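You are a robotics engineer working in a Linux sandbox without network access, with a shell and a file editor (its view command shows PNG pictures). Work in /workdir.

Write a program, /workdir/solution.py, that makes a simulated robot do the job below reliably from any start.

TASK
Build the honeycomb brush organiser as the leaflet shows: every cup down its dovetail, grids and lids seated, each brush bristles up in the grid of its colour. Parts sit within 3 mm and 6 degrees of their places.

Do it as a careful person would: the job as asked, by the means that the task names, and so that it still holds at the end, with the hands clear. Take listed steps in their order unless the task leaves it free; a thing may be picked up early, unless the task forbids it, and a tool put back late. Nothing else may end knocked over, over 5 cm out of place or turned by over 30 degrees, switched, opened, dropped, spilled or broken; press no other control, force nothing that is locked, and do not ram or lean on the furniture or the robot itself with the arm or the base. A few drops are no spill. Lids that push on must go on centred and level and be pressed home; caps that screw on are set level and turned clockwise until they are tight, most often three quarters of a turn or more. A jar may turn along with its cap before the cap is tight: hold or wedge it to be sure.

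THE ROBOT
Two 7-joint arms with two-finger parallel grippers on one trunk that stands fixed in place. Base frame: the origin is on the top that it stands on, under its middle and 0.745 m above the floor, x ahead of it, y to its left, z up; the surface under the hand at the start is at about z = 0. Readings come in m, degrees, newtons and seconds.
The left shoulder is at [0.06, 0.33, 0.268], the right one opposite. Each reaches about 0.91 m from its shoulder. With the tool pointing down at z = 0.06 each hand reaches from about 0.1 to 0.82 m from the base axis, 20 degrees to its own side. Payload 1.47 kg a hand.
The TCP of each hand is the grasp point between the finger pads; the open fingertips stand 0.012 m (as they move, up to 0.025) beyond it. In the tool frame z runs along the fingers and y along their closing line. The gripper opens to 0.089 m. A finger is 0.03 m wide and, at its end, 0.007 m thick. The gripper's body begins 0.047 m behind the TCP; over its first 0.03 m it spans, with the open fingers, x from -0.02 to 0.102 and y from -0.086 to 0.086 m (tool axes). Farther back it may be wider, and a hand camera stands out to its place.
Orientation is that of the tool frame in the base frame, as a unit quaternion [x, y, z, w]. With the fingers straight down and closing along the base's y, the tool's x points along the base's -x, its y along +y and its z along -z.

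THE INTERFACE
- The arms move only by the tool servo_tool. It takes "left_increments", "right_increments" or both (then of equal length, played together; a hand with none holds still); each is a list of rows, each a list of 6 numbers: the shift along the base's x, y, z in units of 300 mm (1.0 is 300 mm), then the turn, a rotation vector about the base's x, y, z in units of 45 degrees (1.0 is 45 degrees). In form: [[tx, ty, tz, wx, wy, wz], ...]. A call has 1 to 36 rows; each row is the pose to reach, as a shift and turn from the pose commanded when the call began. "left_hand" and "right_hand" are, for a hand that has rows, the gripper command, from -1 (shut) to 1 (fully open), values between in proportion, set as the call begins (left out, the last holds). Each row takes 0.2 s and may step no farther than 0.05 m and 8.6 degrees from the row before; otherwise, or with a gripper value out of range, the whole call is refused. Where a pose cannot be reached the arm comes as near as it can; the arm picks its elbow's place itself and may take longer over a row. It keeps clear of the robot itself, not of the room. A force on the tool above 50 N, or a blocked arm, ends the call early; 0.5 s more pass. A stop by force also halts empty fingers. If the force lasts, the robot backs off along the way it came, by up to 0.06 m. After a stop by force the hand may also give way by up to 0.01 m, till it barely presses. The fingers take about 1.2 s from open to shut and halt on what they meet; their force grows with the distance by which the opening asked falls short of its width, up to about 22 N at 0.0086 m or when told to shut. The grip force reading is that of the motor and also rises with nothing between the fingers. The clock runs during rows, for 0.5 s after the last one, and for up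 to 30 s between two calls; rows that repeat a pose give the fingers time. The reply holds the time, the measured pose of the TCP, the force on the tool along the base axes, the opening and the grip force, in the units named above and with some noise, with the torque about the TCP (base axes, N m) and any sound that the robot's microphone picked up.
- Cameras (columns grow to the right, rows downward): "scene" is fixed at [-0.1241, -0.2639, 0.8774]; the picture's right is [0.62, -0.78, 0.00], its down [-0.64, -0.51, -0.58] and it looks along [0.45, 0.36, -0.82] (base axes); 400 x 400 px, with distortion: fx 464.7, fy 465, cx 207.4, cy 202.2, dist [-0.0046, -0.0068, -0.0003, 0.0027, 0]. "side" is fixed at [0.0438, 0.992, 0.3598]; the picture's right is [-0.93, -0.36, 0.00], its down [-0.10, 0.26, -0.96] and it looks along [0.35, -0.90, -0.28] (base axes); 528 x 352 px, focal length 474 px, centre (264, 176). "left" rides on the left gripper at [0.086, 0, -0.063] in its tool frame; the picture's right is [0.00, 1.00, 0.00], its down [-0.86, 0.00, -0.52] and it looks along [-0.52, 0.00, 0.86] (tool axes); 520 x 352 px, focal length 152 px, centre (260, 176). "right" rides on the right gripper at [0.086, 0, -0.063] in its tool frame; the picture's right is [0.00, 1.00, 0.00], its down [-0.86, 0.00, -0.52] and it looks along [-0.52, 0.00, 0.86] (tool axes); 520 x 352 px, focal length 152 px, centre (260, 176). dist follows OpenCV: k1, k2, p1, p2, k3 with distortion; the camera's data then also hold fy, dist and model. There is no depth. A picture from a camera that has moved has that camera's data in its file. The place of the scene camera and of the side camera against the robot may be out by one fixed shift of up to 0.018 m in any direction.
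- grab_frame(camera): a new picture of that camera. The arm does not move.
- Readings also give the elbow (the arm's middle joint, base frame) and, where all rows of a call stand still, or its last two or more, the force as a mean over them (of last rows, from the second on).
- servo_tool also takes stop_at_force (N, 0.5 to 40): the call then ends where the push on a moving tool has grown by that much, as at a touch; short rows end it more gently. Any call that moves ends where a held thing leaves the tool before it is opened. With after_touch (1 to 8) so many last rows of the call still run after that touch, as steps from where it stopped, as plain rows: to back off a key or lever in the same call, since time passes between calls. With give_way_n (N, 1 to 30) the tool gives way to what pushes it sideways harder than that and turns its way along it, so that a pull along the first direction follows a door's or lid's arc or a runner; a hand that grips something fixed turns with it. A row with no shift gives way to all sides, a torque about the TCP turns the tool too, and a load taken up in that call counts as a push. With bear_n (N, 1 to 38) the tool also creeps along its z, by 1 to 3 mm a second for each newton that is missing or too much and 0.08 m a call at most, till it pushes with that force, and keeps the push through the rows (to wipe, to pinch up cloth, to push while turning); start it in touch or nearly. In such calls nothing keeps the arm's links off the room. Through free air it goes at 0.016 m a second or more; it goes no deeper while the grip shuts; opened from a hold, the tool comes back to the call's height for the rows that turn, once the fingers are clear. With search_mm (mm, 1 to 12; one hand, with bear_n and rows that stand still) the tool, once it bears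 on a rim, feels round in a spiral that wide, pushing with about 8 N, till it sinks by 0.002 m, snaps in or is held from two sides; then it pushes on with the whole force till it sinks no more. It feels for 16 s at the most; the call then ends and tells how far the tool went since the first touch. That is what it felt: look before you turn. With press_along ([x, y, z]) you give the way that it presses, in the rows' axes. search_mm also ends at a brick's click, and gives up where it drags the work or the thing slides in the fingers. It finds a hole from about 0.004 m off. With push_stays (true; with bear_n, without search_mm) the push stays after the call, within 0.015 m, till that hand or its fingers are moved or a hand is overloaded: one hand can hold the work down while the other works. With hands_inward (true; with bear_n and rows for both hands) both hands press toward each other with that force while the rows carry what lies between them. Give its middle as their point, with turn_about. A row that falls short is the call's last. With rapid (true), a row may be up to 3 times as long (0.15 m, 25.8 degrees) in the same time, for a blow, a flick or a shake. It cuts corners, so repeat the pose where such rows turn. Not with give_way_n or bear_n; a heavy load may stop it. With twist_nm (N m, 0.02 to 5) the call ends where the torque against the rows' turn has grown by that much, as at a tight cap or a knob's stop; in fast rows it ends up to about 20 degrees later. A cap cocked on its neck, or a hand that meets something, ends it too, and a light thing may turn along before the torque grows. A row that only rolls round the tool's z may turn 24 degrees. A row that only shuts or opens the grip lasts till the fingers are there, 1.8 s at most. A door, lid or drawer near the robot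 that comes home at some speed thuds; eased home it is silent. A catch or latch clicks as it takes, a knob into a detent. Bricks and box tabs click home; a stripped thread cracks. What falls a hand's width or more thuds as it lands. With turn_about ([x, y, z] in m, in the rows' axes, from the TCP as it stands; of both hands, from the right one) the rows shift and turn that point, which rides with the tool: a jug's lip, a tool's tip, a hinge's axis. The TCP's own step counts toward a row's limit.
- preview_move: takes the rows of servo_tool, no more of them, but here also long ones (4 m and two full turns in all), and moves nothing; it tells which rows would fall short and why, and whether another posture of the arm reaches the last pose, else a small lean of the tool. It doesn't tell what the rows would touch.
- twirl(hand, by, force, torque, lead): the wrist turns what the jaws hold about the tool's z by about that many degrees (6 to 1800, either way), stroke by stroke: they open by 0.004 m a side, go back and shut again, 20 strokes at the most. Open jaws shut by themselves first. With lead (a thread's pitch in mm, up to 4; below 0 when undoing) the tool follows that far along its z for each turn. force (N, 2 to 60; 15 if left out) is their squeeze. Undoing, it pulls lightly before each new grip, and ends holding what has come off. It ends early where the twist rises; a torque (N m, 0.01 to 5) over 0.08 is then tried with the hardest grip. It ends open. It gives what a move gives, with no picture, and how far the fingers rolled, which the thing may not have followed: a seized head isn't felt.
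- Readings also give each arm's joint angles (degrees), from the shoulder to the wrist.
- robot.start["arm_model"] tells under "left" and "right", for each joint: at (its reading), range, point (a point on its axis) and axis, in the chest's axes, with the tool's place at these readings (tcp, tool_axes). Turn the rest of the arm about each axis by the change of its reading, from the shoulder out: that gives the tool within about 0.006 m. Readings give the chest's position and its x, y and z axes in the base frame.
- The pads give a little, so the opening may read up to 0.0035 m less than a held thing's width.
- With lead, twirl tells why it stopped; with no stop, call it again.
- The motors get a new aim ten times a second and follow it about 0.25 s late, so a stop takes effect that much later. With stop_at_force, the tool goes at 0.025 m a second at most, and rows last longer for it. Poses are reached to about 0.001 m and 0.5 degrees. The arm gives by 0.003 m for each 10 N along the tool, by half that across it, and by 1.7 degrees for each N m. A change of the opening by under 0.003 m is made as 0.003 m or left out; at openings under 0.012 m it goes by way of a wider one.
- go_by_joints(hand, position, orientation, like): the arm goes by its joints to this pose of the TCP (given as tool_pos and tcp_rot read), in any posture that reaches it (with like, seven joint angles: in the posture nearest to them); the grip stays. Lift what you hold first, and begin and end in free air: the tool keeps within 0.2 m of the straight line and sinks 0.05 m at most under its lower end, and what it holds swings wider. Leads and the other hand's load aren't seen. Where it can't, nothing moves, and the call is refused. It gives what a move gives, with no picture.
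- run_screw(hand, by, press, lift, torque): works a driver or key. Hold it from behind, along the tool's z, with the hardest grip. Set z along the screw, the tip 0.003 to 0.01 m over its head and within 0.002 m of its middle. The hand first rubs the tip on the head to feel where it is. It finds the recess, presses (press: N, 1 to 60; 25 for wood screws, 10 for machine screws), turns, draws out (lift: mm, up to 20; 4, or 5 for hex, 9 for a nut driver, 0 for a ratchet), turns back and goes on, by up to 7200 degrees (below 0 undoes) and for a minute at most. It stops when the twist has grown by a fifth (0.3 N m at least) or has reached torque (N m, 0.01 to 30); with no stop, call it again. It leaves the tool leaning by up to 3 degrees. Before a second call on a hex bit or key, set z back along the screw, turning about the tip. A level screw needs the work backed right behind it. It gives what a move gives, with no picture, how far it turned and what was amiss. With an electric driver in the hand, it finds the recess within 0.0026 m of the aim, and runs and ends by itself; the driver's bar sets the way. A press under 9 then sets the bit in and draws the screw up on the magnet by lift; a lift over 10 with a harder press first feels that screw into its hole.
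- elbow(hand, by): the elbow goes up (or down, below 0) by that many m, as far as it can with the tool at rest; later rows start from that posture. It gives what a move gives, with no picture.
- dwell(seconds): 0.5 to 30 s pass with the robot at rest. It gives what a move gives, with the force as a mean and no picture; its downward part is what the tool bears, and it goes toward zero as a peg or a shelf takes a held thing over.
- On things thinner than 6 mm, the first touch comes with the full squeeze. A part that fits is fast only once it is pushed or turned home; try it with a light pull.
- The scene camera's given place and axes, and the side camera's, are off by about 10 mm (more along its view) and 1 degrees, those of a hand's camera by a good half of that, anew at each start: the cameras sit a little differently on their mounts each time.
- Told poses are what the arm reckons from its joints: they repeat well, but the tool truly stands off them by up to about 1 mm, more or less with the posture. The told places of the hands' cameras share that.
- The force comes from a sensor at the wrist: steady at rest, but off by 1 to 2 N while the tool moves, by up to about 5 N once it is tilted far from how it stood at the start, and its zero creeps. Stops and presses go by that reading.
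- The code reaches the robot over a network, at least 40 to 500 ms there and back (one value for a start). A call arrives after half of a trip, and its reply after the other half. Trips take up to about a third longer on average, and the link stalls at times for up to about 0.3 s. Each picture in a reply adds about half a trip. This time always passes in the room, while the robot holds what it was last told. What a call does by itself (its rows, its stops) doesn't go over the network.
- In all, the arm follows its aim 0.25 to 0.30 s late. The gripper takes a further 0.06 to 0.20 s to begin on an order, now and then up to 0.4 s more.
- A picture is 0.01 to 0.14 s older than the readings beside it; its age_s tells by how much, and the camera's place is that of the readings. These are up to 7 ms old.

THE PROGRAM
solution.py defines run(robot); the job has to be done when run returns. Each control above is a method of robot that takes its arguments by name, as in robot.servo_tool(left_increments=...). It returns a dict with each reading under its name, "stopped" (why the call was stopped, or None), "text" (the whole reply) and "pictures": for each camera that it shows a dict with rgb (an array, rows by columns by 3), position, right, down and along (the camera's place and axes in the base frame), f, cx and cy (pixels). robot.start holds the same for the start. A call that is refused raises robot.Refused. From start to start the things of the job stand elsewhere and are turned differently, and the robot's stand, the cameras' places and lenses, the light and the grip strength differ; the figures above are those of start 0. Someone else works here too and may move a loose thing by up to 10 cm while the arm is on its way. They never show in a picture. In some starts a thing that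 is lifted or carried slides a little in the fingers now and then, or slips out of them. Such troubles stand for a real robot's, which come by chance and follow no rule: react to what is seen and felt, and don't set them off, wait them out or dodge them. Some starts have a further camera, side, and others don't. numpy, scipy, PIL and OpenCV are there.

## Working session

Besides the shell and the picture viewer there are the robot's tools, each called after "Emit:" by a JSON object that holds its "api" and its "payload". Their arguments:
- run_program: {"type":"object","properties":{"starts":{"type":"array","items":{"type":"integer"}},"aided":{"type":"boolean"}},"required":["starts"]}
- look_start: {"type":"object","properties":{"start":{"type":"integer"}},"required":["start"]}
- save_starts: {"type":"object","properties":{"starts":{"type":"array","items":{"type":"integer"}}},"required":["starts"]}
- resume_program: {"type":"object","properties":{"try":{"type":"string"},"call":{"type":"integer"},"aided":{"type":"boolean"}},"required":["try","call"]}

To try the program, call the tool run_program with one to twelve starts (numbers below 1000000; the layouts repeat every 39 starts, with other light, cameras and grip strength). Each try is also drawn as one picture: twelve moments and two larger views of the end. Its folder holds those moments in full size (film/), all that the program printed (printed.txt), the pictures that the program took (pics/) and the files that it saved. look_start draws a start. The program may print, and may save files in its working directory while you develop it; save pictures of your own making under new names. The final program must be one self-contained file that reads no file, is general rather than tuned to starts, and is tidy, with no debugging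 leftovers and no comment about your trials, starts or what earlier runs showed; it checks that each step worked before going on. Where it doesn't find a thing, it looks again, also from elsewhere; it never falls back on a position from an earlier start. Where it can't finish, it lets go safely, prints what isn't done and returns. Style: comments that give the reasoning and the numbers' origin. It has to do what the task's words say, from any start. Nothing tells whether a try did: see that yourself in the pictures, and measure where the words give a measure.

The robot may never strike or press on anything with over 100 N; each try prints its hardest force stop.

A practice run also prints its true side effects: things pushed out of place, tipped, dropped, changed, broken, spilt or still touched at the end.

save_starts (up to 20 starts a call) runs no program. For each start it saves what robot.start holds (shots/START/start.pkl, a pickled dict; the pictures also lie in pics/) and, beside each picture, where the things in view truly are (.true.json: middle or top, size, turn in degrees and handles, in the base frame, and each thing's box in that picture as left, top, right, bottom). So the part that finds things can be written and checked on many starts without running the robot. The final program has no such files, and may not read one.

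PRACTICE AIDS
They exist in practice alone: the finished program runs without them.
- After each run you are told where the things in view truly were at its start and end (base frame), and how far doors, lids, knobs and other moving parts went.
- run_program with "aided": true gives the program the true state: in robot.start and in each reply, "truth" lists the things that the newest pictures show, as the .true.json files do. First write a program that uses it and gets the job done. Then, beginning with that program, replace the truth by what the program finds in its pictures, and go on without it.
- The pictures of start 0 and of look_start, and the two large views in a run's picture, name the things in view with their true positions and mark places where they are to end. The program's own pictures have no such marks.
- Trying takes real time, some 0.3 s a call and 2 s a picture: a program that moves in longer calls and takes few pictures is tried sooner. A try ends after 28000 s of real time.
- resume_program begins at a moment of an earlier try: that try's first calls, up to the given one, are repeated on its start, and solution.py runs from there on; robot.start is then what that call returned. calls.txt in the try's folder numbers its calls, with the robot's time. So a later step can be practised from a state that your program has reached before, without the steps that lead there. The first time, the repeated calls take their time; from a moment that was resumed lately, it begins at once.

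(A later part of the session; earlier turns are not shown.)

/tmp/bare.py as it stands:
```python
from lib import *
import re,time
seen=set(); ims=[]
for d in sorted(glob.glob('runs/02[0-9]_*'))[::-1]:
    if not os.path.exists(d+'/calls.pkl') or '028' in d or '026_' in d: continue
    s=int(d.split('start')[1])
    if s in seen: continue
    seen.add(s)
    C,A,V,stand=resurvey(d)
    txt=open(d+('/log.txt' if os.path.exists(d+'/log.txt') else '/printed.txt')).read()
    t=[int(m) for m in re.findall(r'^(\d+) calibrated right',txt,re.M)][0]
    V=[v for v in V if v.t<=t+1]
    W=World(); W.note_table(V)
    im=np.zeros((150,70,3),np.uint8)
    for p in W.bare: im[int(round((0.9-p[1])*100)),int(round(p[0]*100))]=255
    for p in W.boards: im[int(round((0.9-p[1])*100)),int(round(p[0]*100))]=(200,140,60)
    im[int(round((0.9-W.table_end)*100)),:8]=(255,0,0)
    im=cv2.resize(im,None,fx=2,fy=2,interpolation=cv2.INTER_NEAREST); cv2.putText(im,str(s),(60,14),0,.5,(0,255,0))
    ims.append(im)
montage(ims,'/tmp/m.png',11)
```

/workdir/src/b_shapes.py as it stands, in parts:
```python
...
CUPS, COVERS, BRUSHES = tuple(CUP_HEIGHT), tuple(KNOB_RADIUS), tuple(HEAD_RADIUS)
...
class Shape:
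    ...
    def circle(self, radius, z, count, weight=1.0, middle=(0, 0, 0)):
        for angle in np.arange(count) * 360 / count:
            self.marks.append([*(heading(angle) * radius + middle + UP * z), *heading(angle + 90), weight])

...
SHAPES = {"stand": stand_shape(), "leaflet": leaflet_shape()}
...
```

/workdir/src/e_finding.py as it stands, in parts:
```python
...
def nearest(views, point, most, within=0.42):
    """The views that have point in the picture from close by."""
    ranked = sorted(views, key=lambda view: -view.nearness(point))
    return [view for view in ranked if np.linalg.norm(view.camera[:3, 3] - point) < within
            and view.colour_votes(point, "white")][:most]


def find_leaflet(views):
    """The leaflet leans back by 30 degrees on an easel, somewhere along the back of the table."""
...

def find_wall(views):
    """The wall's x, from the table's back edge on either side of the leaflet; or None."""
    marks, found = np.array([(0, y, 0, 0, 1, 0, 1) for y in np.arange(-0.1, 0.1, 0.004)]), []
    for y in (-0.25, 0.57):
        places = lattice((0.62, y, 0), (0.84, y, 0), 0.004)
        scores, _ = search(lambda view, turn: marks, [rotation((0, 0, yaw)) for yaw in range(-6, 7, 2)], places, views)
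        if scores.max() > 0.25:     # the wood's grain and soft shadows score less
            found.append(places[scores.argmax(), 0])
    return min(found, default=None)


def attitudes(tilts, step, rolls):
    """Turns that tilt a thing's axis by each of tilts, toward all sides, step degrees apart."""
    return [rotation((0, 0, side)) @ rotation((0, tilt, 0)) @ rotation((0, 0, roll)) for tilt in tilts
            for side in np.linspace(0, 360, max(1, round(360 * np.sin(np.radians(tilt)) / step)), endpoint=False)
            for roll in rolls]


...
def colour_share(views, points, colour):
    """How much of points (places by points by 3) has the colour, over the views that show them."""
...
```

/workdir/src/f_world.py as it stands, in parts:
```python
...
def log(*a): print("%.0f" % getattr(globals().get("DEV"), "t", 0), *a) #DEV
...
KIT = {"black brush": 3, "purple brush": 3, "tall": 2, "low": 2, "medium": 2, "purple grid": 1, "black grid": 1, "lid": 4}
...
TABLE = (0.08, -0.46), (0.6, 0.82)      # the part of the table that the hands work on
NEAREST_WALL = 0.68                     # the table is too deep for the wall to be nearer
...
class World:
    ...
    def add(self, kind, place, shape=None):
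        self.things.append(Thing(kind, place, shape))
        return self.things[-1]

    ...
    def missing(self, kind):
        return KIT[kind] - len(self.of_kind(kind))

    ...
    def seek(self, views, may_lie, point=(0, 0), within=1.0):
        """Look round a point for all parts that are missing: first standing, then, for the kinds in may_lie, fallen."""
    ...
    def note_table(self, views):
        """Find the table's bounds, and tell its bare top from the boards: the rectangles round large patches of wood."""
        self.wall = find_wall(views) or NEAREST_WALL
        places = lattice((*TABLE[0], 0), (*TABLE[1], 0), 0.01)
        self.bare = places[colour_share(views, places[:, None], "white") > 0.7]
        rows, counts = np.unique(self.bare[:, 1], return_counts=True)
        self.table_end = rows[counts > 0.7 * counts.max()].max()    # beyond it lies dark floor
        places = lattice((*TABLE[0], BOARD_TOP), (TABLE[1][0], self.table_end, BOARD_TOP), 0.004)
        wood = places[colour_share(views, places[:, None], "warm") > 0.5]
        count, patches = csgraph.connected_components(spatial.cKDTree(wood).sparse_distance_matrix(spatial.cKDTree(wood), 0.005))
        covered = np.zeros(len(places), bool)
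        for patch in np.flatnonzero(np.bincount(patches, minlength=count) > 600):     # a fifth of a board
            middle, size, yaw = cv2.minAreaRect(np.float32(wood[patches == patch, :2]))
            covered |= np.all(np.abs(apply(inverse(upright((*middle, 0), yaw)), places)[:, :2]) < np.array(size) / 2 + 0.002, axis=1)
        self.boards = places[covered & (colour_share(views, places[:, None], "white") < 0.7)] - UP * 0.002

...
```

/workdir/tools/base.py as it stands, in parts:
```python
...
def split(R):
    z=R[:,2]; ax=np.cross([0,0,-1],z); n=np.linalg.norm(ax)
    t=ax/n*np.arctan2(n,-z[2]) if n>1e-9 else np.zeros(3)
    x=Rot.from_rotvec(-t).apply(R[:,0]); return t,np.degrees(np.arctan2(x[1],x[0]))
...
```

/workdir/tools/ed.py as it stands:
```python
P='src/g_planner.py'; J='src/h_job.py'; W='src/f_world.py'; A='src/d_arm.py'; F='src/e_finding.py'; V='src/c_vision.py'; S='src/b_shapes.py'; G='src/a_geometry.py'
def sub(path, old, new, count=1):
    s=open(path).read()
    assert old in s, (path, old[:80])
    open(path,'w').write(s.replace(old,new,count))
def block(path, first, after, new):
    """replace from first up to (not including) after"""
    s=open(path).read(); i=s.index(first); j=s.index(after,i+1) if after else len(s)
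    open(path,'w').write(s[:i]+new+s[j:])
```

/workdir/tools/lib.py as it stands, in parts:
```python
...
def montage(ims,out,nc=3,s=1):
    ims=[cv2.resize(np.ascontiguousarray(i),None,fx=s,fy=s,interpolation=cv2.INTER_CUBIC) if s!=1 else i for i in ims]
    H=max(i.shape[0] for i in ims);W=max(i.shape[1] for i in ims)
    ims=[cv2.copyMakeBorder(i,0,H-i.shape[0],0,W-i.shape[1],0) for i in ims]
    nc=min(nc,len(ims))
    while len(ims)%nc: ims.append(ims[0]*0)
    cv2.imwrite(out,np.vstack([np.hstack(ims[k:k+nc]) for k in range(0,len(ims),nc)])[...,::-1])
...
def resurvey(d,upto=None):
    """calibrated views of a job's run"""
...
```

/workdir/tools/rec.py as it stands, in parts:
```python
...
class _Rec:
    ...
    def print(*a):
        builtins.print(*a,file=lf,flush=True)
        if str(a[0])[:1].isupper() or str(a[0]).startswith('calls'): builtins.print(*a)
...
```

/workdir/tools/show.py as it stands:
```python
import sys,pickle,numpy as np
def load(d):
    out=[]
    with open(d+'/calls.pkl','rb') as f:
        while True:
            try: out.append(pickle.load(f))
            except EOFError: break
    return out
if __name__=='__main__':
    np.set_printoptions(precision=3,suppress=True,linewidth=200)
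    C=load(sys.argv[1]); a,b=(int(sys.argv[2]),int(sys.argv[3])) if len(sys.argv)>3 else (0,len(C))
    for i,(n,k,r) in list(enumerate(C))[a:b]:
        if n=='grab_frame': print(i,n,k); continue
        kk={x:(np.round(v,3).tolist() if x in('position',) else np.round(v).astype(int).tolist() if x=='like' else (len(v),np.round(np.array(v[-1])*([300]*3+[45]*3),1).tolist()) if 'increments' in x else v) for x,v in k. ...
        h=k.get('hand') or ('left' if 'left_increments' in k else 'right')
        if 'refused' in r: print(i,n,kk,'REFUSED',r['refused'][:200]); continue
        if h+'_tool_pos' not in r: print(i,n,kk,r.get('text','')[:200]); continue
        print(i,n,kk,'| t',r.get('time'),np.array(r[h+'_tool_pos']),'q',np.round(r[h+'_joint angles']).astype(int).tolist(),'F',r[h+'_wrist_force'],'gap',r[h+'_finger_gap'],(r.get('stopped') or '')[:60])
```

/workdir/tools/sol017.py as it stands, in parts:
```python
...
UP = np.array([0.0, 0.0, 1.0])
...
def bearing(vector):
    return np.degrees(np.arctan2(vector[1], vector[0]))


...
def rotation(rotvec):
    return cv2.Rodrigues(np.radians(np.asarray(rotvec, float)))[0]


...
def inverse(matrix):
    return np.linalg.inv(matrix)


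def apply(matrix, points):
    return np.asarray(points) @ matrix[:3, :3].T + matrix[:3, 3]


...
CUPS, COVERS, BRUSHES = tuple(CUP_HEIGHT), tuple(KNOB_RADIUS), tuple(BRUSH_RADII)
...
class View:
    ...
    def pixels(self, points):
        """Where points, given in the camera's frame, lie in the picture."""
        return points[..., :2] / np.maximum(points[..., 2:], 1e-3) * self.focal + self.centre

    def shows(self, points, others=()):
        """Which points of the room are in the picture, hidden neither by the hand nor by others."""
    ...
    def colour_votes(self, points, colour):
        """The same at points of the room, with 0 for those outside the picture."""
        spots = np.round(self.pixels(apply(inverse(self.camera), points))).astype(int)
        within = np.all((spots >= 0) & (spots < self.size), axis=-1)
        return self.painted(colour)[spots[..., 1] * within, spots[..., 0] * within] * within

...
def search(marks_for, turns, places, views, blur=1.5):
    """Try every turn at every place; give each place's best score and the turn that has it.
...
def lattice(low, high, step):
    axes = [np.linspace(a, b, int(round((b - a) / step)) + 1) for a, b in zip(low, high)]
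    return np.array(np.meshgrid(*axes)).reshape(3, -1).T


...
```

View /tmp/m.png

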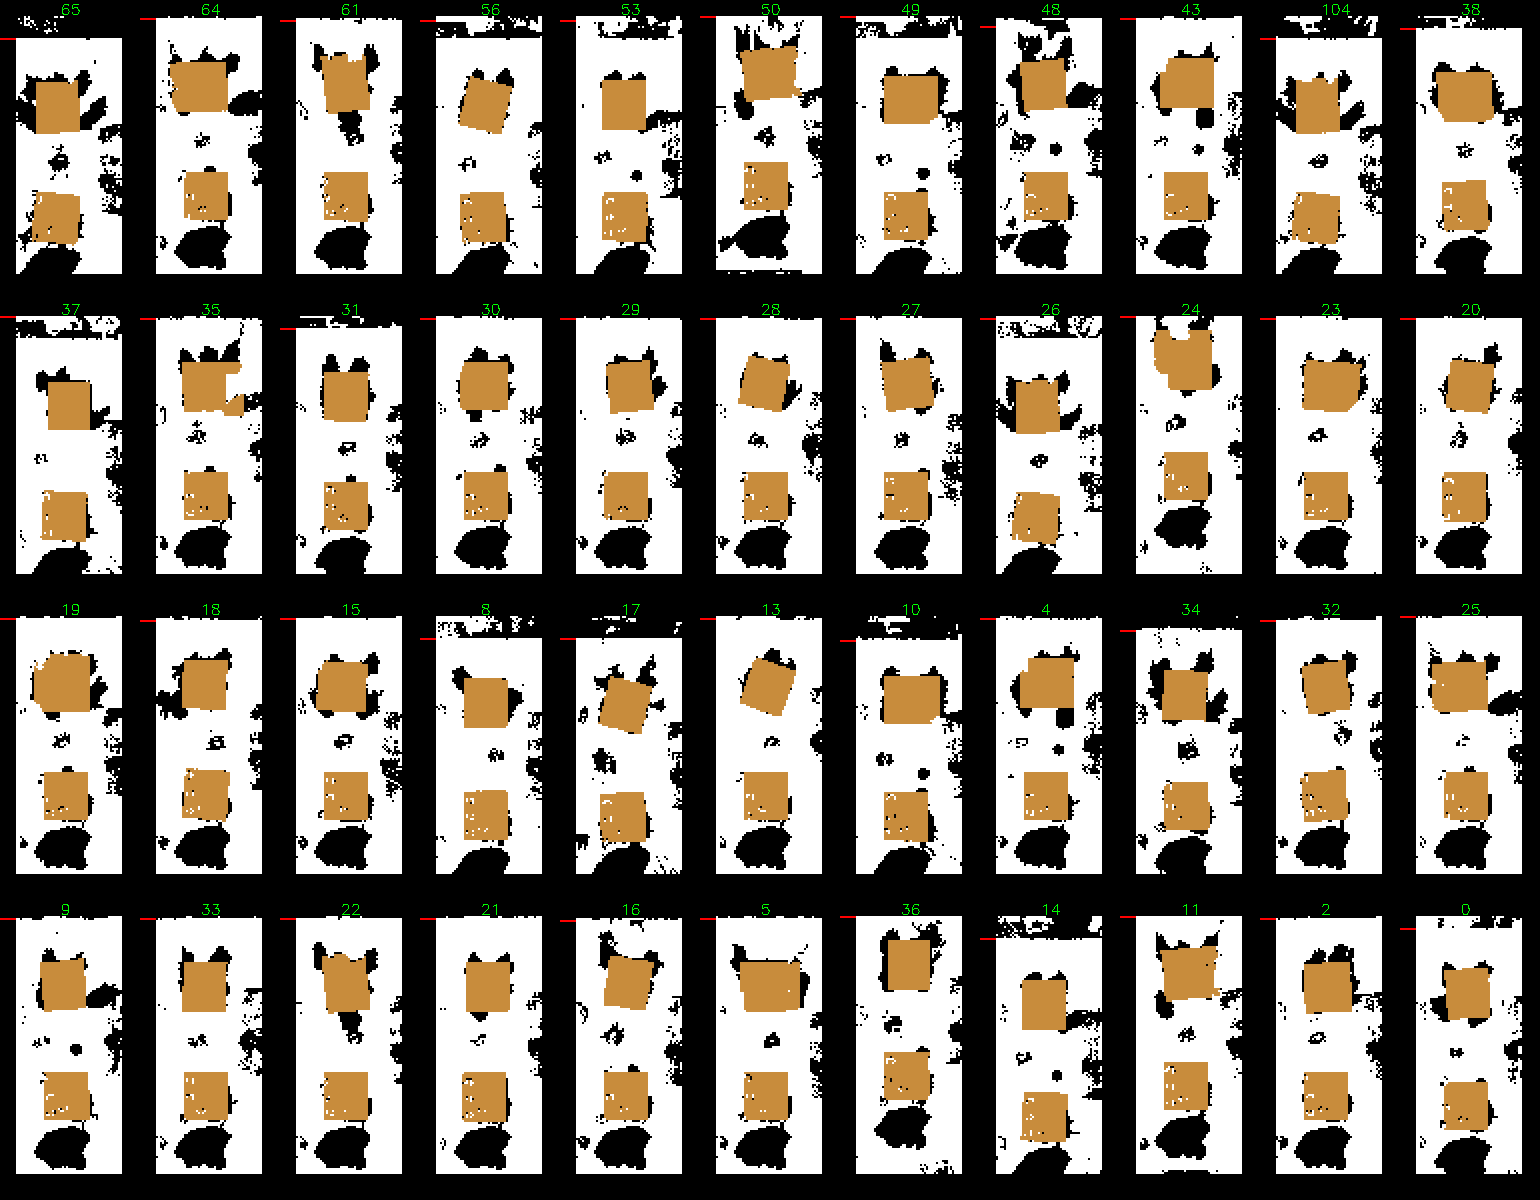

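```bash
cd /workdir && ./py - <<'EOF'
from ed import *
sub(W,'''        self.bare = places[colour_share(views, places[:, None], "white") > 0.7]
        rows, counts = np.unique(self.bare[:, 1], return_counts=True)
        self.table_end = rows[counts > 0.7 * counts.max()].max()    # beyond it lies dark floor
''','''        white, y = colour_share(views, places[:, None], "white") > 0.7, places[:, 1]
        # Just beyond the table's left end, the floor lies in its shade.
        self.table_end = min((row for row in np.unique(y) if row > 0.6 and white[y == row].mean() < 0.3), default=y.max())
        self.bare = places[white & (y < self.table_end)]
''')
EOF
./py /tmp/bare.py
cat > /tmp/g56.py <<'EOF'
from lib import *
import re
DEBUG=True
import lib; lib.DEBUG=True
for d in ('runs/029_start56','runs/029_start50'):
    C,A,V,stand=resurvey(d)
    txt=open(d+'/log.txt').read()
    t=[int(m) for m in re.findall(r'^(\d+) calibrated right',txt,re.M)][0]
    V=[v for v in V if v.t<=t+1]
    W=World(); W.stand=W.add('stand',stand); W.add('leaflet',find_leaflet(V).pose); W.note_table(V); W.seek(V,CUPS+COVERS)
    print([k for k in KIT if W.missing(k)])
EOF
./py /tmp/g56.py | grep -E "grid|brush|^\[" | cut -c1-300
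```

```text
black brush False 0.65 0.84 128 (0.353 -0.261 0.010 y-7 t1) | 0.63 0.92 228 (0.350 -0.172 0.009 y-0 t0) | 0.60 0.60 159 (0.395 -0.215 0.011 y-8 t0) | 0.40 0.05 162 (0.345 -0.246 0.011 y-1 t4) | 0.34 0.05 109 (0.418 -0.230 0.009 y0 t1)
purple brush False 0.71 0.84 202 (0.392 -0.170 0.010 y1 t0) | 0.68 0.68 120 (0.396 -0.259 0.010 y1 t1) | 0.61 0.91 170 (0.351 -0.217 0.009 y-0 t0) | 0.48 0.35 213 (0.386 -0.164 0.011 y6 t1)
purple grid False 0.59 0.44 372 (0.300 -0.132 0.009 y32 t0)
black grid False 0.62 0.83 333 (0.367 -0.105 0.009 y32 t2) | 0.37 0.89 320 (0.371 -0.113 0.002 y32 t3) | 0.36 0.71 333 (0.371 -0.101 0.001 y89 t16) | 0.28 0.43 346 (0.353 -0.122 0.012 y-161 t19) | 0.20 0.38 147 (0.279 0.711 0.019 y40 t1)
black brush True 0.65 0.84 128 (0.353 -0.261 0.010 y-7 t1)X | 0.63 0.92 228 (0.350 -0.172 0.009 y-0 t0)X | 0.60 0.60 159 (0.395 -0.215 0.011 y-8 t0)X | 0.40 0.05 162 (0.345 -0.246 0.011 y-1 t4) | 0.34 0.05 109 (0.418 -0.230 0.009 y0 t1)
purple brush True 0.71 0.84 202 (0.392 -0.170 0.010 y1 t0)X | 0.68 0.68 120 (0.396 -0.259 0.010 y1 t1)X | 0.61 0.91 170 (0.351 -0.217 0.009 y-0 t0)X | 0.48 0.35 213 (0.386 -0.164 0.011 y6 t1)X
purple grid True 0.59 0.44 372 (0.300 -0.132 0.009 y32 t0) | 0.59 0.44 372 (0.300 -0.132 0.009 y32 t0) | 0.48 0.88 130 (0.299 -0.130 0.025 y4 t155) | 0.36 1.00 132 (0.299 -0.143 0.032 y157 t141) | 0.35 0.86 128 (0.303 -0.121 0.031 y-109 t134)
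black grid True 0.62 0.83 333 (0.367 -0.105 0.009 y32 t2)X | 0.37 0.89 320 (0.371 -0.113 0.002 y32 t3)X | 0.36 0.71 333 (0.371 -0.101 0.001 y89 t16)X | 0.28 0.43 346 (0.353 -0.122 0.012 y-161 t19)X | 0.20 0.38 147 (0.279 0.711 0.019 y40 t1)
['purple grid']
black brush False 0.66 0.87 180 (0.365 -0.016 0.008 y-4 t0) | 0.64 0.85 185 (0.365 -0.105 0.008 y3 t0) | 0.63 0.33 142 (0.408 -0.102 0.008 y0 t2) | 0.62 0.26 196 (0.407 -0.015 0.008 y-0 t0) | 0.54 0.35 199 (0.365 -0.061 0.008 y0 t0)
purple brush False 0.70 0.71 195 (0.408 -0.015 0.008 y0 t0) | 0.70 0.84 124 (0.408 -0.098 0.009 y2 t3) | 0.67 0.79 158 (0.365 -0.061 0.008 y0 t0) | 0.41 0.29 177 (0.407 -0.115 0.007 y-1 t0) | 0.31 0.16 200 (0.404 0.003 0.008 y-1 t2)
purple grid False 0.71 0.76 364 (0.317 0.025 0.007 y30 t1) | 0.28 0.20 313 (0.346 0.023 0.003 y-90 t12) | 0.27 0.26 346 (0.290 0.024 0.009 y-18 t8)
black grid False 0.69 0.76 371 (0.385 0.050 0.007 y30 t0) | 0.33 0.84 371 (0.392 0.048 -0.000 y-77 t9) | 0.29 0.52 395 (0.386 0.056 0.010 y141 t17) | 0.17 1.00 66 (0.505 -0.463 -0.001 y-94 t7) | 0.17 0.20 68 (0.494 -0.463 0.010 y149 t18)
black brush True 0.66 0.87 180 (0.365 -0.016 0.008 y-4 t0)X | 0.64 0.85 185 (0.365 -0.105 0.008 y3 t0)X | 0.63 0.33 142 (0.408 -0.102 0.008 y0 t2)X | 0.62 0.26 196 (0.407 -0.015 0.008 y-0 t0)X | 0.54 0.35 199 (0.365 -0.061 0.008 y0 t0)X
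purple brush True 0.70 0.71 195 (0.408 -0.015 0.008 y0 t0)X | 0.70 0.84 124 (0.408 -0.098 0.009 y2 t3)X | 0.67 0.79 158 (0.365 -0.061 0.008 y0 t0)X | 0.41 0.29 177 (0.407 -0.115 0.007 y-1 t0) | 0.31 0.16 200 (0.404 0.003 0.008 y-1 t2)
purple grid True 0.71 0.76 364 (0.317 0.025 0.007 y30 t1)X | 0.28 0.20 313 (0.346 0.023 0.003 y-90 t12)X | 0.27 0.26 346 (0.290 0.024 0.009 y-18 t8)X
black grid True 0.69 0.76 371 (0.385 0.050 0.007 y30 t0)X | 0.33 0.84 371 (0.392 0.048 -0.000 y-77 t9)X | 0.29 0.52 395 (0.386 0.056 0.010 y141 t17)X | 0.17 1.00 66 (0.505 -0.463 -0.001 y-94 t7) | 0.17 0.20 68 (0.494 -0.463 0.010 y149 t18)
['black brush']
```

View /tmp/m.png

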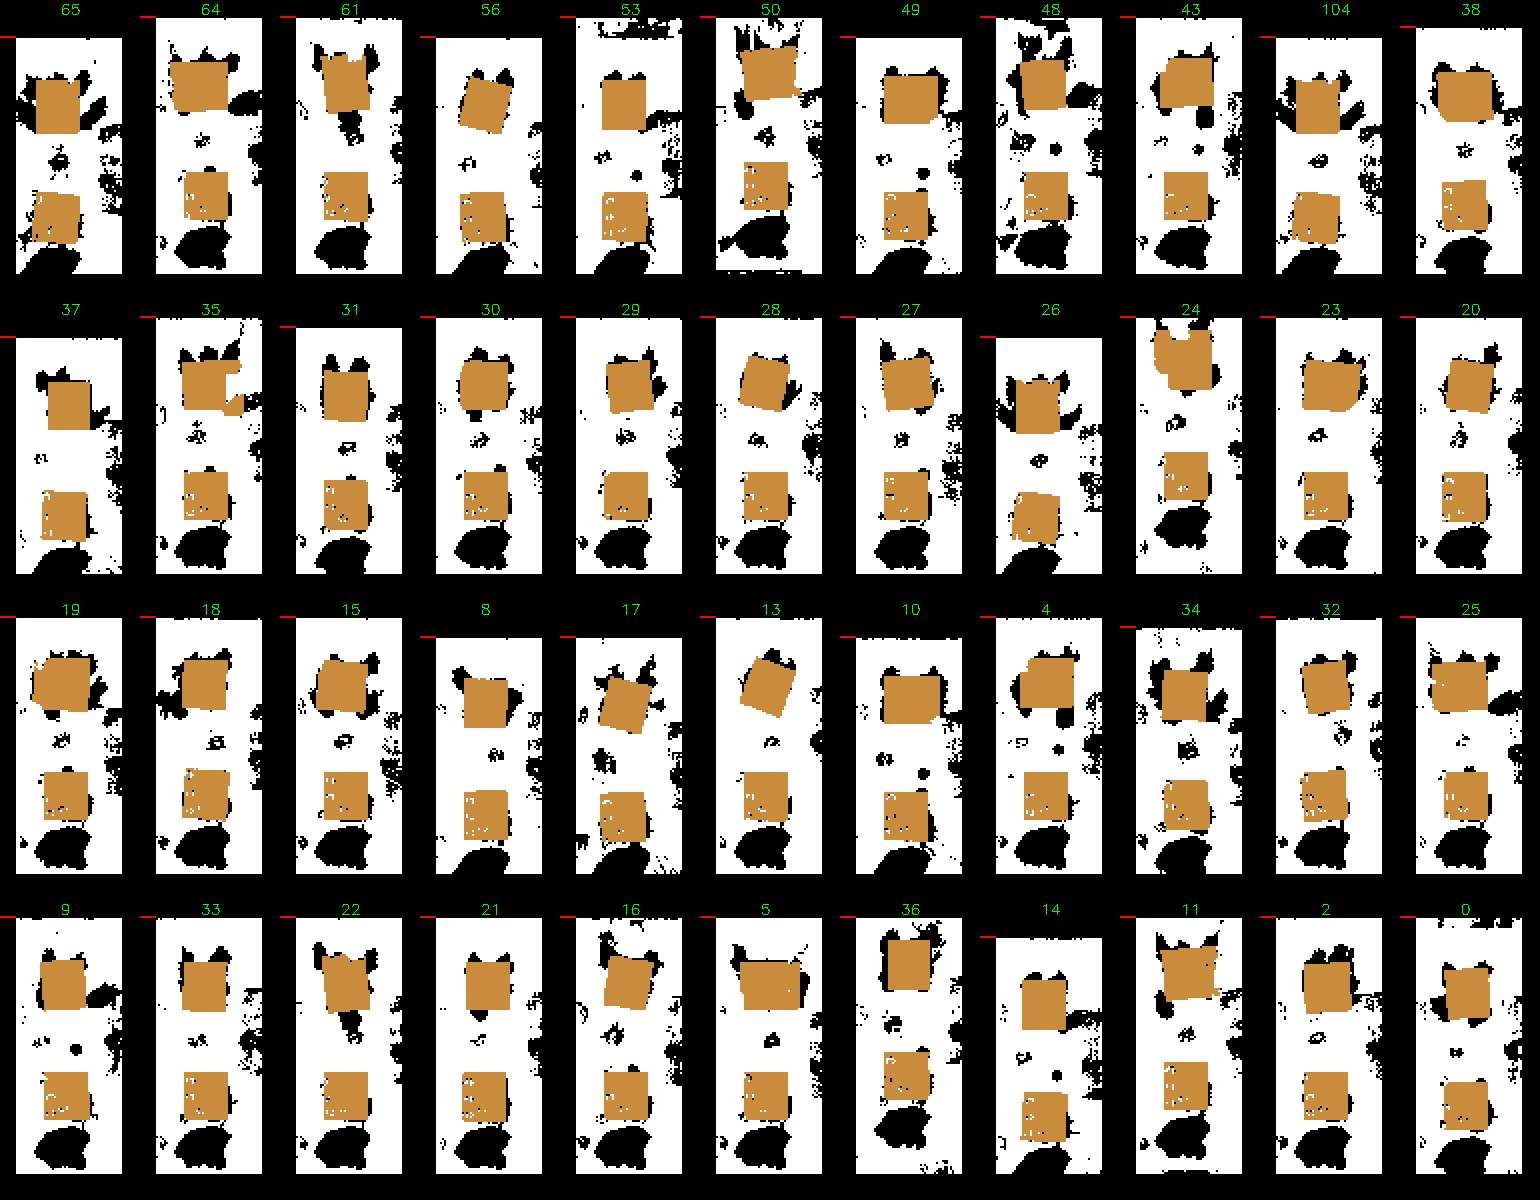

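```bash
cd /workdir && ./py - <<'EOF'
from ed import *
s=open(F).read(); a=s.index('def find_wall'); b=s.index('def attitudes')
s=s[:a]+'''def find_table_edge(views, start, end):
    """Where an edge of the table's top crosses the line from start to end, about square to it; or None."""
    places = lattice((*start, 0), (*end, 0), 0.004)
    marks = np.array([(0, y, 0, 0, 1, 0, 1) for y in np.arange(-0.1, 0.1, 0.004)])
    turns = [rotation((0, 0, bearing(places[-1] - places[0]) + yaw)) for yaw in range(-6, 7, 2)]
    scores, _ = search(lambda view, turn: marks, turns, places, views)
    return places[scores.argmax()] if scores.max() > 0.22 else None     # the wood's grain and soft shadows score less


'''+s[b:]
open(F,'w').write(s)
sub(W,'''        self.wall = find_wall(views) or NEAREST_WALL
''','''        # The back edge, along the wall, shows on either side of the leaflet; the left end, behind the boards.
        edges = [find_table_edge(views, (0.62, y), (0.84, y)) for y in (-0.25, 0.57)]
        self.wall = min((edge[0] for edge in edges if edge is not None), default=NEAREST_WALL)
        edge = find_table_edge(views, (0.58, 0.62), (0.58, 0.96))
        self.table_end = TABLE[1][1] if edge is None else edge[1]
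''')
sub(W,'''        white, y = colour_share(views, places[:, None], "white") > 0.7, places[:, 1]
        # Just beyond the table's left end, the floor lies in its shade.
        self.table_end = min((row for row in np.unique(y) if row > 0.6 and white[y == row].mean() < 0.3), default=y.max())
        self.bare = places[white & (y < self.table_end)]
''','''        self.bare = places[(colour_share(views, places[:, None], "white") > 0.7) & (places[:, 1] < self.table_end)]
''')
EOF
cat > /tmp/marg.py <<'EOF'
from lib import *
import re,time
seen=set(); L=[]
for d in sorted(glob.glob('runs/02[0-9]_*'))[::-1]:
    if not os.path.exists(d+'/calls.pkl') or '028' in d or '026_' in d: continue
    s=int(d.split('start')[1])
    if s not in seen: seen.add(s); L.append(d)
for d in L[int(sys.argv[1])::2]:
    C,A,V,stand=resurvey(d)
    txt=open(d+('/log.txt' if os.path.exists(d+'/log.txt') else '/printed.txt')).read()
    t=[int(m) for m in re.findall(r'^(\d+) calibrated right',txt,re.M)][0]
    V=[v for v in V if v.t<=t+1]
    W=World(); W.note_table(V)
    places=lattice((0.58,0.62,0),(0.58,0.96,0),0.004); marks=np.array([(0, y, 0, 0, 1, 0, 1) for y in np.arange(-0.1, 0.1, 0.004)])
    sc,_=search(lambda v,t:marks,[rotation((0,0,90+y)) for y in range(-6,7,2)],places,V); k=sc.argmax()
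    snap=[r['snap'] for n,k_,r in C if 'snap' in r and len(r['snap']['things'])>10][0]
    items=[(k_,p) for k_,p,b in snap['things']]; out={}
    for kind,p in items:
        if kind not in KIT: continue
        others=[(SHAPES[k2],p2) for k2,p2 in items if p2 is not p and k2 in ('stand','leaflet')]
        near=nearest(V,apply(p,SHAPES[kind].middle),6)
        for colour,points in SHAPES[kind].paint.items():
            pts=apply(p,points); votes=np.concatenate([v.colour_votes(pts,colour)[v.shows(pts,others)] for v in near])
            sh=((votes>0).sum()+.5)/((votes!=0).sum()+.5); key=kind[0]+kind.split()[-1][:2]+':'+colour[:2]
            out[key]=min(out.get(key,1),sh)
    print(d[5:],'wall %.3f end %.3f (%.2f/%.2f)'%(W.wall,W.table_end,sc[k],sc[np.abs(places[:,1]-places[k,1])>.02].max()),' '.join('%s %.2f'%kv for kv in out.items() if kv[1]<.66),flush=True)
EOF
grep -n -A22 "def best_fit" src/e_finding.py; grep -n "paint" src/b_shapes.py
(timeout 560 ./py /tmp/marg.py 0 > /tmp/m0.txt 2>&1 & timeout 560 ./py /tmp/marg.py 1 > /tmp/m1.txt 2>&1; wait); cat /tmp/m0.txt /tmp/m1.txt
```

```text
226:def best_fit(kind, place, views, others):
227-    """The best of the look-alikes; a toppled cup more likely leans mouth up, which settles a near tie."""
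228-    shape = fitting_shape(kind)
229-    views = nearest(views, apply(place, shape.middle), 6)
230-    fits = [refine(shape, alike, views, others) for alike in look_alikes(kind, place)]
231-    fit = max(fits, key=lambda fit: fit.support + 0.02 * fit.pose[2, 2])
232-    fit = refine(shape, fit.pose, views, others, spans=NARROW)
233-    fit.likeness = likeness(kind, fit.pose, views, others) if views else 0
234-    return fit
235-
236-
237-def rail_votes(kind, place, view, others):
238-    """For each of a cup's six sides, how much the picture speaks for the rail being there.
239-
240-    Edges that a rail would show count for it where they are found, and against it where not.
241-    """
242-    votes = []
243-    for side in range(0, 360, 60):
244-        trial = place @ spin(z=side)
245-        fit = judge(RAIL_ALONE, trial, [view], [(PLAIN_CUPS[kind], place), *others])
246-        votes.append((fit.support - REFUTED) * fit.seen)
247-    return np.array(votes)
248-
53:    paint:  for each of its colours, points that show that colour from all round
57:        self.marks, self.rods, self.solids, self.skin, self.paint = [], [], [], [], {}
194:    shape.paint[COLOUR[kind]] = np.array([(*point, z) for point in polygon(0.014, 3) for z in (0.012, height - 0.008)])
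216:    shape.paint["warm"] = np.array([(0, 0, 0.018), (0, 0, 0.022)])
217:    shape.paint[COLOUR[kind]] = np.array([(*point, LID_TOP) for point in polygon(0.0195, 6)])
236:    shape.paint["copper"] = np.outer((0.119, 0.124, 0.129), UP)
237:    shape.paint[COLOUR[kind]] = np.outer((0.07, 0.08, 0.09, 0.1), UP)
029_start65 wall 0.696 end 0.712 (0.49/0.02) bbr:co 0.60 pbr:co 0.45
029_start61 wall 0.744 end 0.808 (0.56/0.01) pbr:co 0.60 pgr:wa 0.60
029_start53 wall 0.744 end 0.708 (0.50/0.04) pbr:co 0.52 lli:wa 0.62
029_start49 wall 0.744 end 0.712 (0.54/0.03) 
029_start43 wall 0.744 end 0.808 (0.48/0.01) bbr:co 0.61 bbr:bl 0.51 pbr:pu 0.62
027_start38 wall 0.744 end 0.760 (0.51/0.02) bbr:co 0.63 bbr:bl 0.64 pgr:wa 0.60
027_start35 wall 0.740 end 0.808 (0.50/0.01) bbr:bl 0.56 pbr:co 0.52 pgr:wa 0.52
027_start30 wall 0.744 end 0.808 (0.52/0.01) pbr:co 0.54
027_start28 wall 0.744 end 0.808 (0.51/0.00) bbr:bl 0.51 pbr:co 0.60 pbr:pu 0.63
027_start26 wall 0.692 end 0.712 (0.47/0.01) pgr:wa 0.60
027_start23 wall 0.744 end 0.808 (0.49/0.03) pbr:co 0.52 pbr:pu 0.64
025_start19 wall 0.748 end 0.812 (0.48/0.00) bbr:bl 0.61 pgr:wa 0.52
025_start15 wall 0.748 end 0.812 (0.50/0.00) pbr:co 0.61 pbr:pu 0.63
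024_start17 wall 0.748 end 0.712 (0.53/0.03) pbr:pu 0.60 pgr:wa 0.60
024_start10 wall 0.744 end 0.708 (0.54/0.05) pgr:wa 0.60 bgr:wa 0.62
023_start34 wall 0.744 end 0.760 (0.50/0.03) bbr:co 0.54 pbr:co 0.66 pbr:pu 0.51 pgr:wa 0.60
023_start25 wall 0.744 end 0.808 (0.52/0.01) pbr:co 0.58 pbr:pu 0.59
022_start33 wall 0.744 end 0.812 (0.46/0.01) bbr:bl 0.51 pbr:co 0.52 pbr:pu 0.60
022_start21 wall 0.744 end 0.812 (0.47/-0.00) pbr:co 0.44 pgr:wa 0.60
021_start5 wall 0.744 end 0.808 (0.47/0.01) pbr:co 0.52 pgr:wa 0.60
021_start14 wall 0.744 end 0.708 (0.55/0.05) pbr:pu 0.66
020_start2 wall 0.744 end 0.812 (0.50/0.00) pbr:co 0.52 pbr:pu 0.63 pgr:wa 0.52
029_start64 wall 0.744 end 0.808 (0.50/0.02) pgr:wa 0.60 bgr:wa 0.60
029_start56 wall 0.744 end 0.708 (0.51/0.04) pbr:pu 0.64 pgr:wa 0.52
029_start50 wall 0.744 end 0.860 (0.49/-0.00) bbr:co 0.52 bbr:bl 0.51 pbr:pu 0.63
029_start48 wall 0.744 end 0.808 (0.52/0.00) bbr:co 0.55 bbr:bl 0.56 pgr:wa 0.60
029_start104 wall 0.692 end 0.708 (0.48/0.02) pbr:co 0.65 pgr:wa 0.60
027_start37 wall 0.744 end 0.708 (0.49/0.04) 
027_start31 wall 0.744 end 0.760 (0.54/0.04) bbr:co 0.52 pbr:co 0.58 pbr:pu 0.59 pgr:wa 0.60
027_start29 wall 0.744 end 0.808 (0.54/0.01) pgr:wa 0.60
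027_start27 wall 0.744 end 0.808 (0.50/0.04) bbr:co 0.61 pbr:co 0.57 pbr:pu 0.62 bgr:wa 0.60
027_start24 wall 0.744 end 0.912 (0.43/0.05) bbr:bl 0.59 pbr:co 0.61 pbr:pu 0.57 pgr:wa 0.52
025_start20 wall 0.744 end 0.812 (0.48/0.00) pgr:wa 0.60
025_start18 wall 0.740 end 0.808 (0.50/0.00) bbr:bl 0.55 pbr:co 0.60
024_start8 wall 0.744 end 0.708 (0.51/0.03) bbr:co 0.58 pgr:wa 0.44
024_start13 wall 0.740 end 0.804 (0.47/0.01) bbr:bl 0.63 pbr:co 0.60 pgr:wa 0.52 lli:wa 0.52
023_start4 wall 0.744 end 0.808 (0.47/0.01) bbr:co 0.59 bbr:bl 0.56 pbr:co 0.58 pbr:pu 0.63
023_start32 wall 0.748 end 0.808 (0.49/0.03) pbr:co 0.44 pgr:wa 0.52 bgr:wa 0.65
022_start9 wall 0.744 end 0.808 (0.48/0.00) bbr:co 0.55 bbr:bl 0.60 pbr:co 0.52 pbr:pu 0.66
022_start22 wall 0.748 end 0.812 (0.51/0.00) pgr:wa 0.60
022_start16 wall 0.740 end 0.808 (0.53/0.02) bbr:bl 0.66 pbr:co 0.57 pbr:pu 0.60 pgr:wa 0.52 lli:wa 0.60 bgr:wa 0.44 bgr:da 0.53
021_start36 wall 0.744 end 0.908 (0.46/0.01) 
021_start11 wall 0.748 end 0.864 (0.45/0.01) pbr:pu 0.66
020_start0 wall 0.744 end 0.760 (0.52/0.02) bbr:co 0.60 pbr:co 0.57 pbr:pu 0.63 pgr:wa 0.60
```

```bash
cd /workdir && sed -n 196,240p src/b_shapes.py; cat > /tmp/knob.py <<'EOF'
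from lib import *
import re,time
acc={}; ims=[]
Z=np.arange(0.010,0.028,0.002); ZB=np.arange(0.11,0.138,0.003)
for d in ['runs/029_start56','runs/024_start8','runs/022_start16','runs/024_start13','runs/027_start35','runs/029_start65','runs/022_start21','runs/023_start32','runs/029_start49','runs/027_start31']:
    C,A,V,stand=resurvey(d)
    txt=open(d+('/log.txt' if os.path.exists(d+'/log.txt') else '/printed.txt')).read()
    t=[int(m) for m in re.findall(r'^(\d+) calibrated right',txt,re.M)][0]
    V=[v for v in V if v.t<=t+1]
    snap=[r['snap'] for n,k_,r in C if 'snap' in r and len(r['snap']['things'])>10][0]
    items=[(k_,p) for k_,p,b in snap['things']]
    for kind,p in items:
        if kind not in COVERS+BRUSHES: continue
        near=nearest(V,apply(p,SHAPES[kind].middle),6)
        for col in ('warm','copper'):
            pts=apply(p,np.outer(Z if kind in COVERS else ZB,UP))
            votes=np.array([v.colour_votes(pts,col)*v.shows(pts) for v in near])
            acc.setdefault((kind,col),[]).append((votes>0).sum(0)/np.maximum((votes!=0).sum(0),1))
        if kind=='purple grid' and len(ims)<24:
            for v in near:
                c=v.pixels(apply(inverse(v.camera)@p,UP*.02)); im=cv2.getRectSubPix(v.rgb,(40,40),tuple(map(float,c))); im=cv2.resize(im,None,fx=5,fy=5,interpolation=cv2.INTER_CUBIC)
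                for z in (.018,.022):
                    q=(v.pixels(apply(inverse(v.camera)@p,UP*z))-c+20)*5; cv2.circle(im,(int(q[0]),int(q[1])),1,(0,255,0),-1)
                ims.append(im)
print(Z,ZB)
for k,v in acc.items(): print(k,np.mean(v,0).round(2),np.min(v,0).round(2))
montage(ims,'/tmp/m.png',6)
EOF
./py /tmp/knob.py
```

```text
def cover_shape(kind):
    """A lid or a grid: a plug, a plate and a round knob; a grid has three holes as well."""
    shape, knob = Shape(), KNOB_RADIUS[kind]
    shape.ring(hexagon(FLAT - 0.0002), LID_TOP, 6)
    shape.ring(hexagon(FLAT - 0.0002), PLUG, 2, 0.3)
    shape.ring(hexagon(0.021), 0, 3, 0.4)
    shape.circle(knob - 0.0003, KNOB_TOP - 0.0003, 12, 0.7)
    shape.circle(knob, LID_TOP, 10, 0.7)
    shape.rods.append((knob, LID_TOP, knob, KNOB_TOP, 3, 0.7))
    for angle in HOLE_ANGLES if kind != "lid" else ():
        shape.circle(HOLE_RADIUS, LID_TOP, 10, 0.8, heading(angle) * HOLE_RING)
    shape.solid(hexagon(FLAT - 0.0002), PLUG, LID_TOP)
    shape.solid(hexagon(0.021), 0, PLUG)
    shape.solid(polygon(knob - 0.0004, 8), LID_TOP, KNOB_TOP - 0.0003)
    shape.wall(hexagon(FLAT), PLUG, LID_TOP)
    shape.wall(hexagon(0.015), LID_TOP - 0.001, LID_TOP)
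    shape.wall(hexagon(0.022), 0, 0.001)
    shape.wall(polygon(knob, 10), LID_TOP, KNOB_TOP)
    shape.paint["warm"] = np.array([(0, 0, 0.018), (0, 0, 0.022)])
    shape.paint[COLOUR[kind]] = np.array([(*point, LID_TOP) for point in polygon(0.0195, 6)])
    return shape.done()


FERRULE = (0.112, 0.136)


def brush_shape(kind):
    """A handle with a tapered end, a copper ferrule and an egg-shaped head."""
    shape, head = Shape(), HEAD_RADIUS[kind]
    profile = [(0.0027, 0.002), (HANDLE, 0.023), (HANDLE, FERRULE[0]), (HANDLE, FERRULE[1]),
               (head, 0.146), (0.9 * head, 0.153)]
    for ((r0, z0), (r1, z1)), count in zip(zip(profile, profile[1:]), (3, 12, 4, 2, 1)):
        shape.rods.append((r0, z0, r1, z1, count, 1.0))
        shape.solid(polygon(min(r0, r1) * 0.98, 6), z0, z1)
        shape.wall(polygon(max(r0, r1), 8), z0, z1, 0.005)
    for z in FERRULE:
        shape.circle(HANDLE, z, 10, 0.7)
    shape.wall(polygon(0.6 * head, 6), BRUSH_LENGTH - 0.001, BRUSH_LENGTH)
    shape.paint["copper"] = np.outer((0.119, 0.124, 0.129), UP)
    shape.paint[COLOUR[kind]] = np.outer((0.07, 0.08, 0.09, 0.1), UP)
    return shape.done()


[0.01  0.012 0.014 0.016 0.018 0.02  0.022 0.024 0.026] [0.11  0.113 0.116 0.119 0.122 0.125 0.128 0.131 0.134 0.137]
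('black brush', 'warm') [0.92 0.95 0.96 0.94 0.93 0.93 0.92 0.92 0.88 0.68] [0.4  0.6  0.67 0.67 0.67 0.67 0.67 0.5  0.5  0.  ]
('black brush', 'copper') [0.81 0.89 0.89 0.87 0.84 0.83 0.79 0.68 0.28 0.06] [0.33 0.4  0.5  0.5  0.5  0.33 0.   0.33 0.   0.  ]
('purple brush', 'warm') [0.81 0.9  0.88 0.84 0.82 0.8  0.78 0.7  0.41 0.17] [0.33 0.5  0.5  0.25 0.5  0.5  0.5  0.5  0.   0.  ]
('purple brush', 'copper') [0.65 0.79 0.79 0.77 0.74 0.72 0.61 0.26 0.05 0.  ] [0.2  0.5  0.25 0.25 0.25 0.5  0.25 0.   0.   0.  ]
('purple grid', 'warm') [0.12 0.13 0.18 0.28 0.4  0.48 0.7  0.75 0.82] [0.   0.   0.   0.17 0.33 0.33 0.5  0.5  0.67]
('purple grid', 'copper') [0.02 0.02 0.02 0.03 0.03 0.03 0.07 0.13 0.28] [0.   0.   0.   0.   0.   0.   0.   0.   0.17]
('black grid', 'warm') [0.8  0.82 0.82 0.77 0.75 0.72 0.75 0.79 0.86] [0.5  0.5  0.5  0.5  0.5  0.5  0.33 0.33 0.5 ]
('black grid', 'copper') [0.55 0.6  0.5  0.4  0.32 0.28 0.16 0.24 0.4 ] [0. 0. 0. 0. 0. 0. 0. 0. 0.]
('lid', 'warm') [0.84 0.85 0.84 0.84 0.84 0.83 0.84 0.85 0.86] [0.5  0.67 0.5  0.5  0.5  0.5  0.5  0.5  0.5 ]
('lid', 'copper') [0.58 0.59 0.52 0.4  0.35 0.28 0.28 0.39 0.52] [0.17 0.17 0.   0.   0.   0.   0.   0.17 0.17]
```

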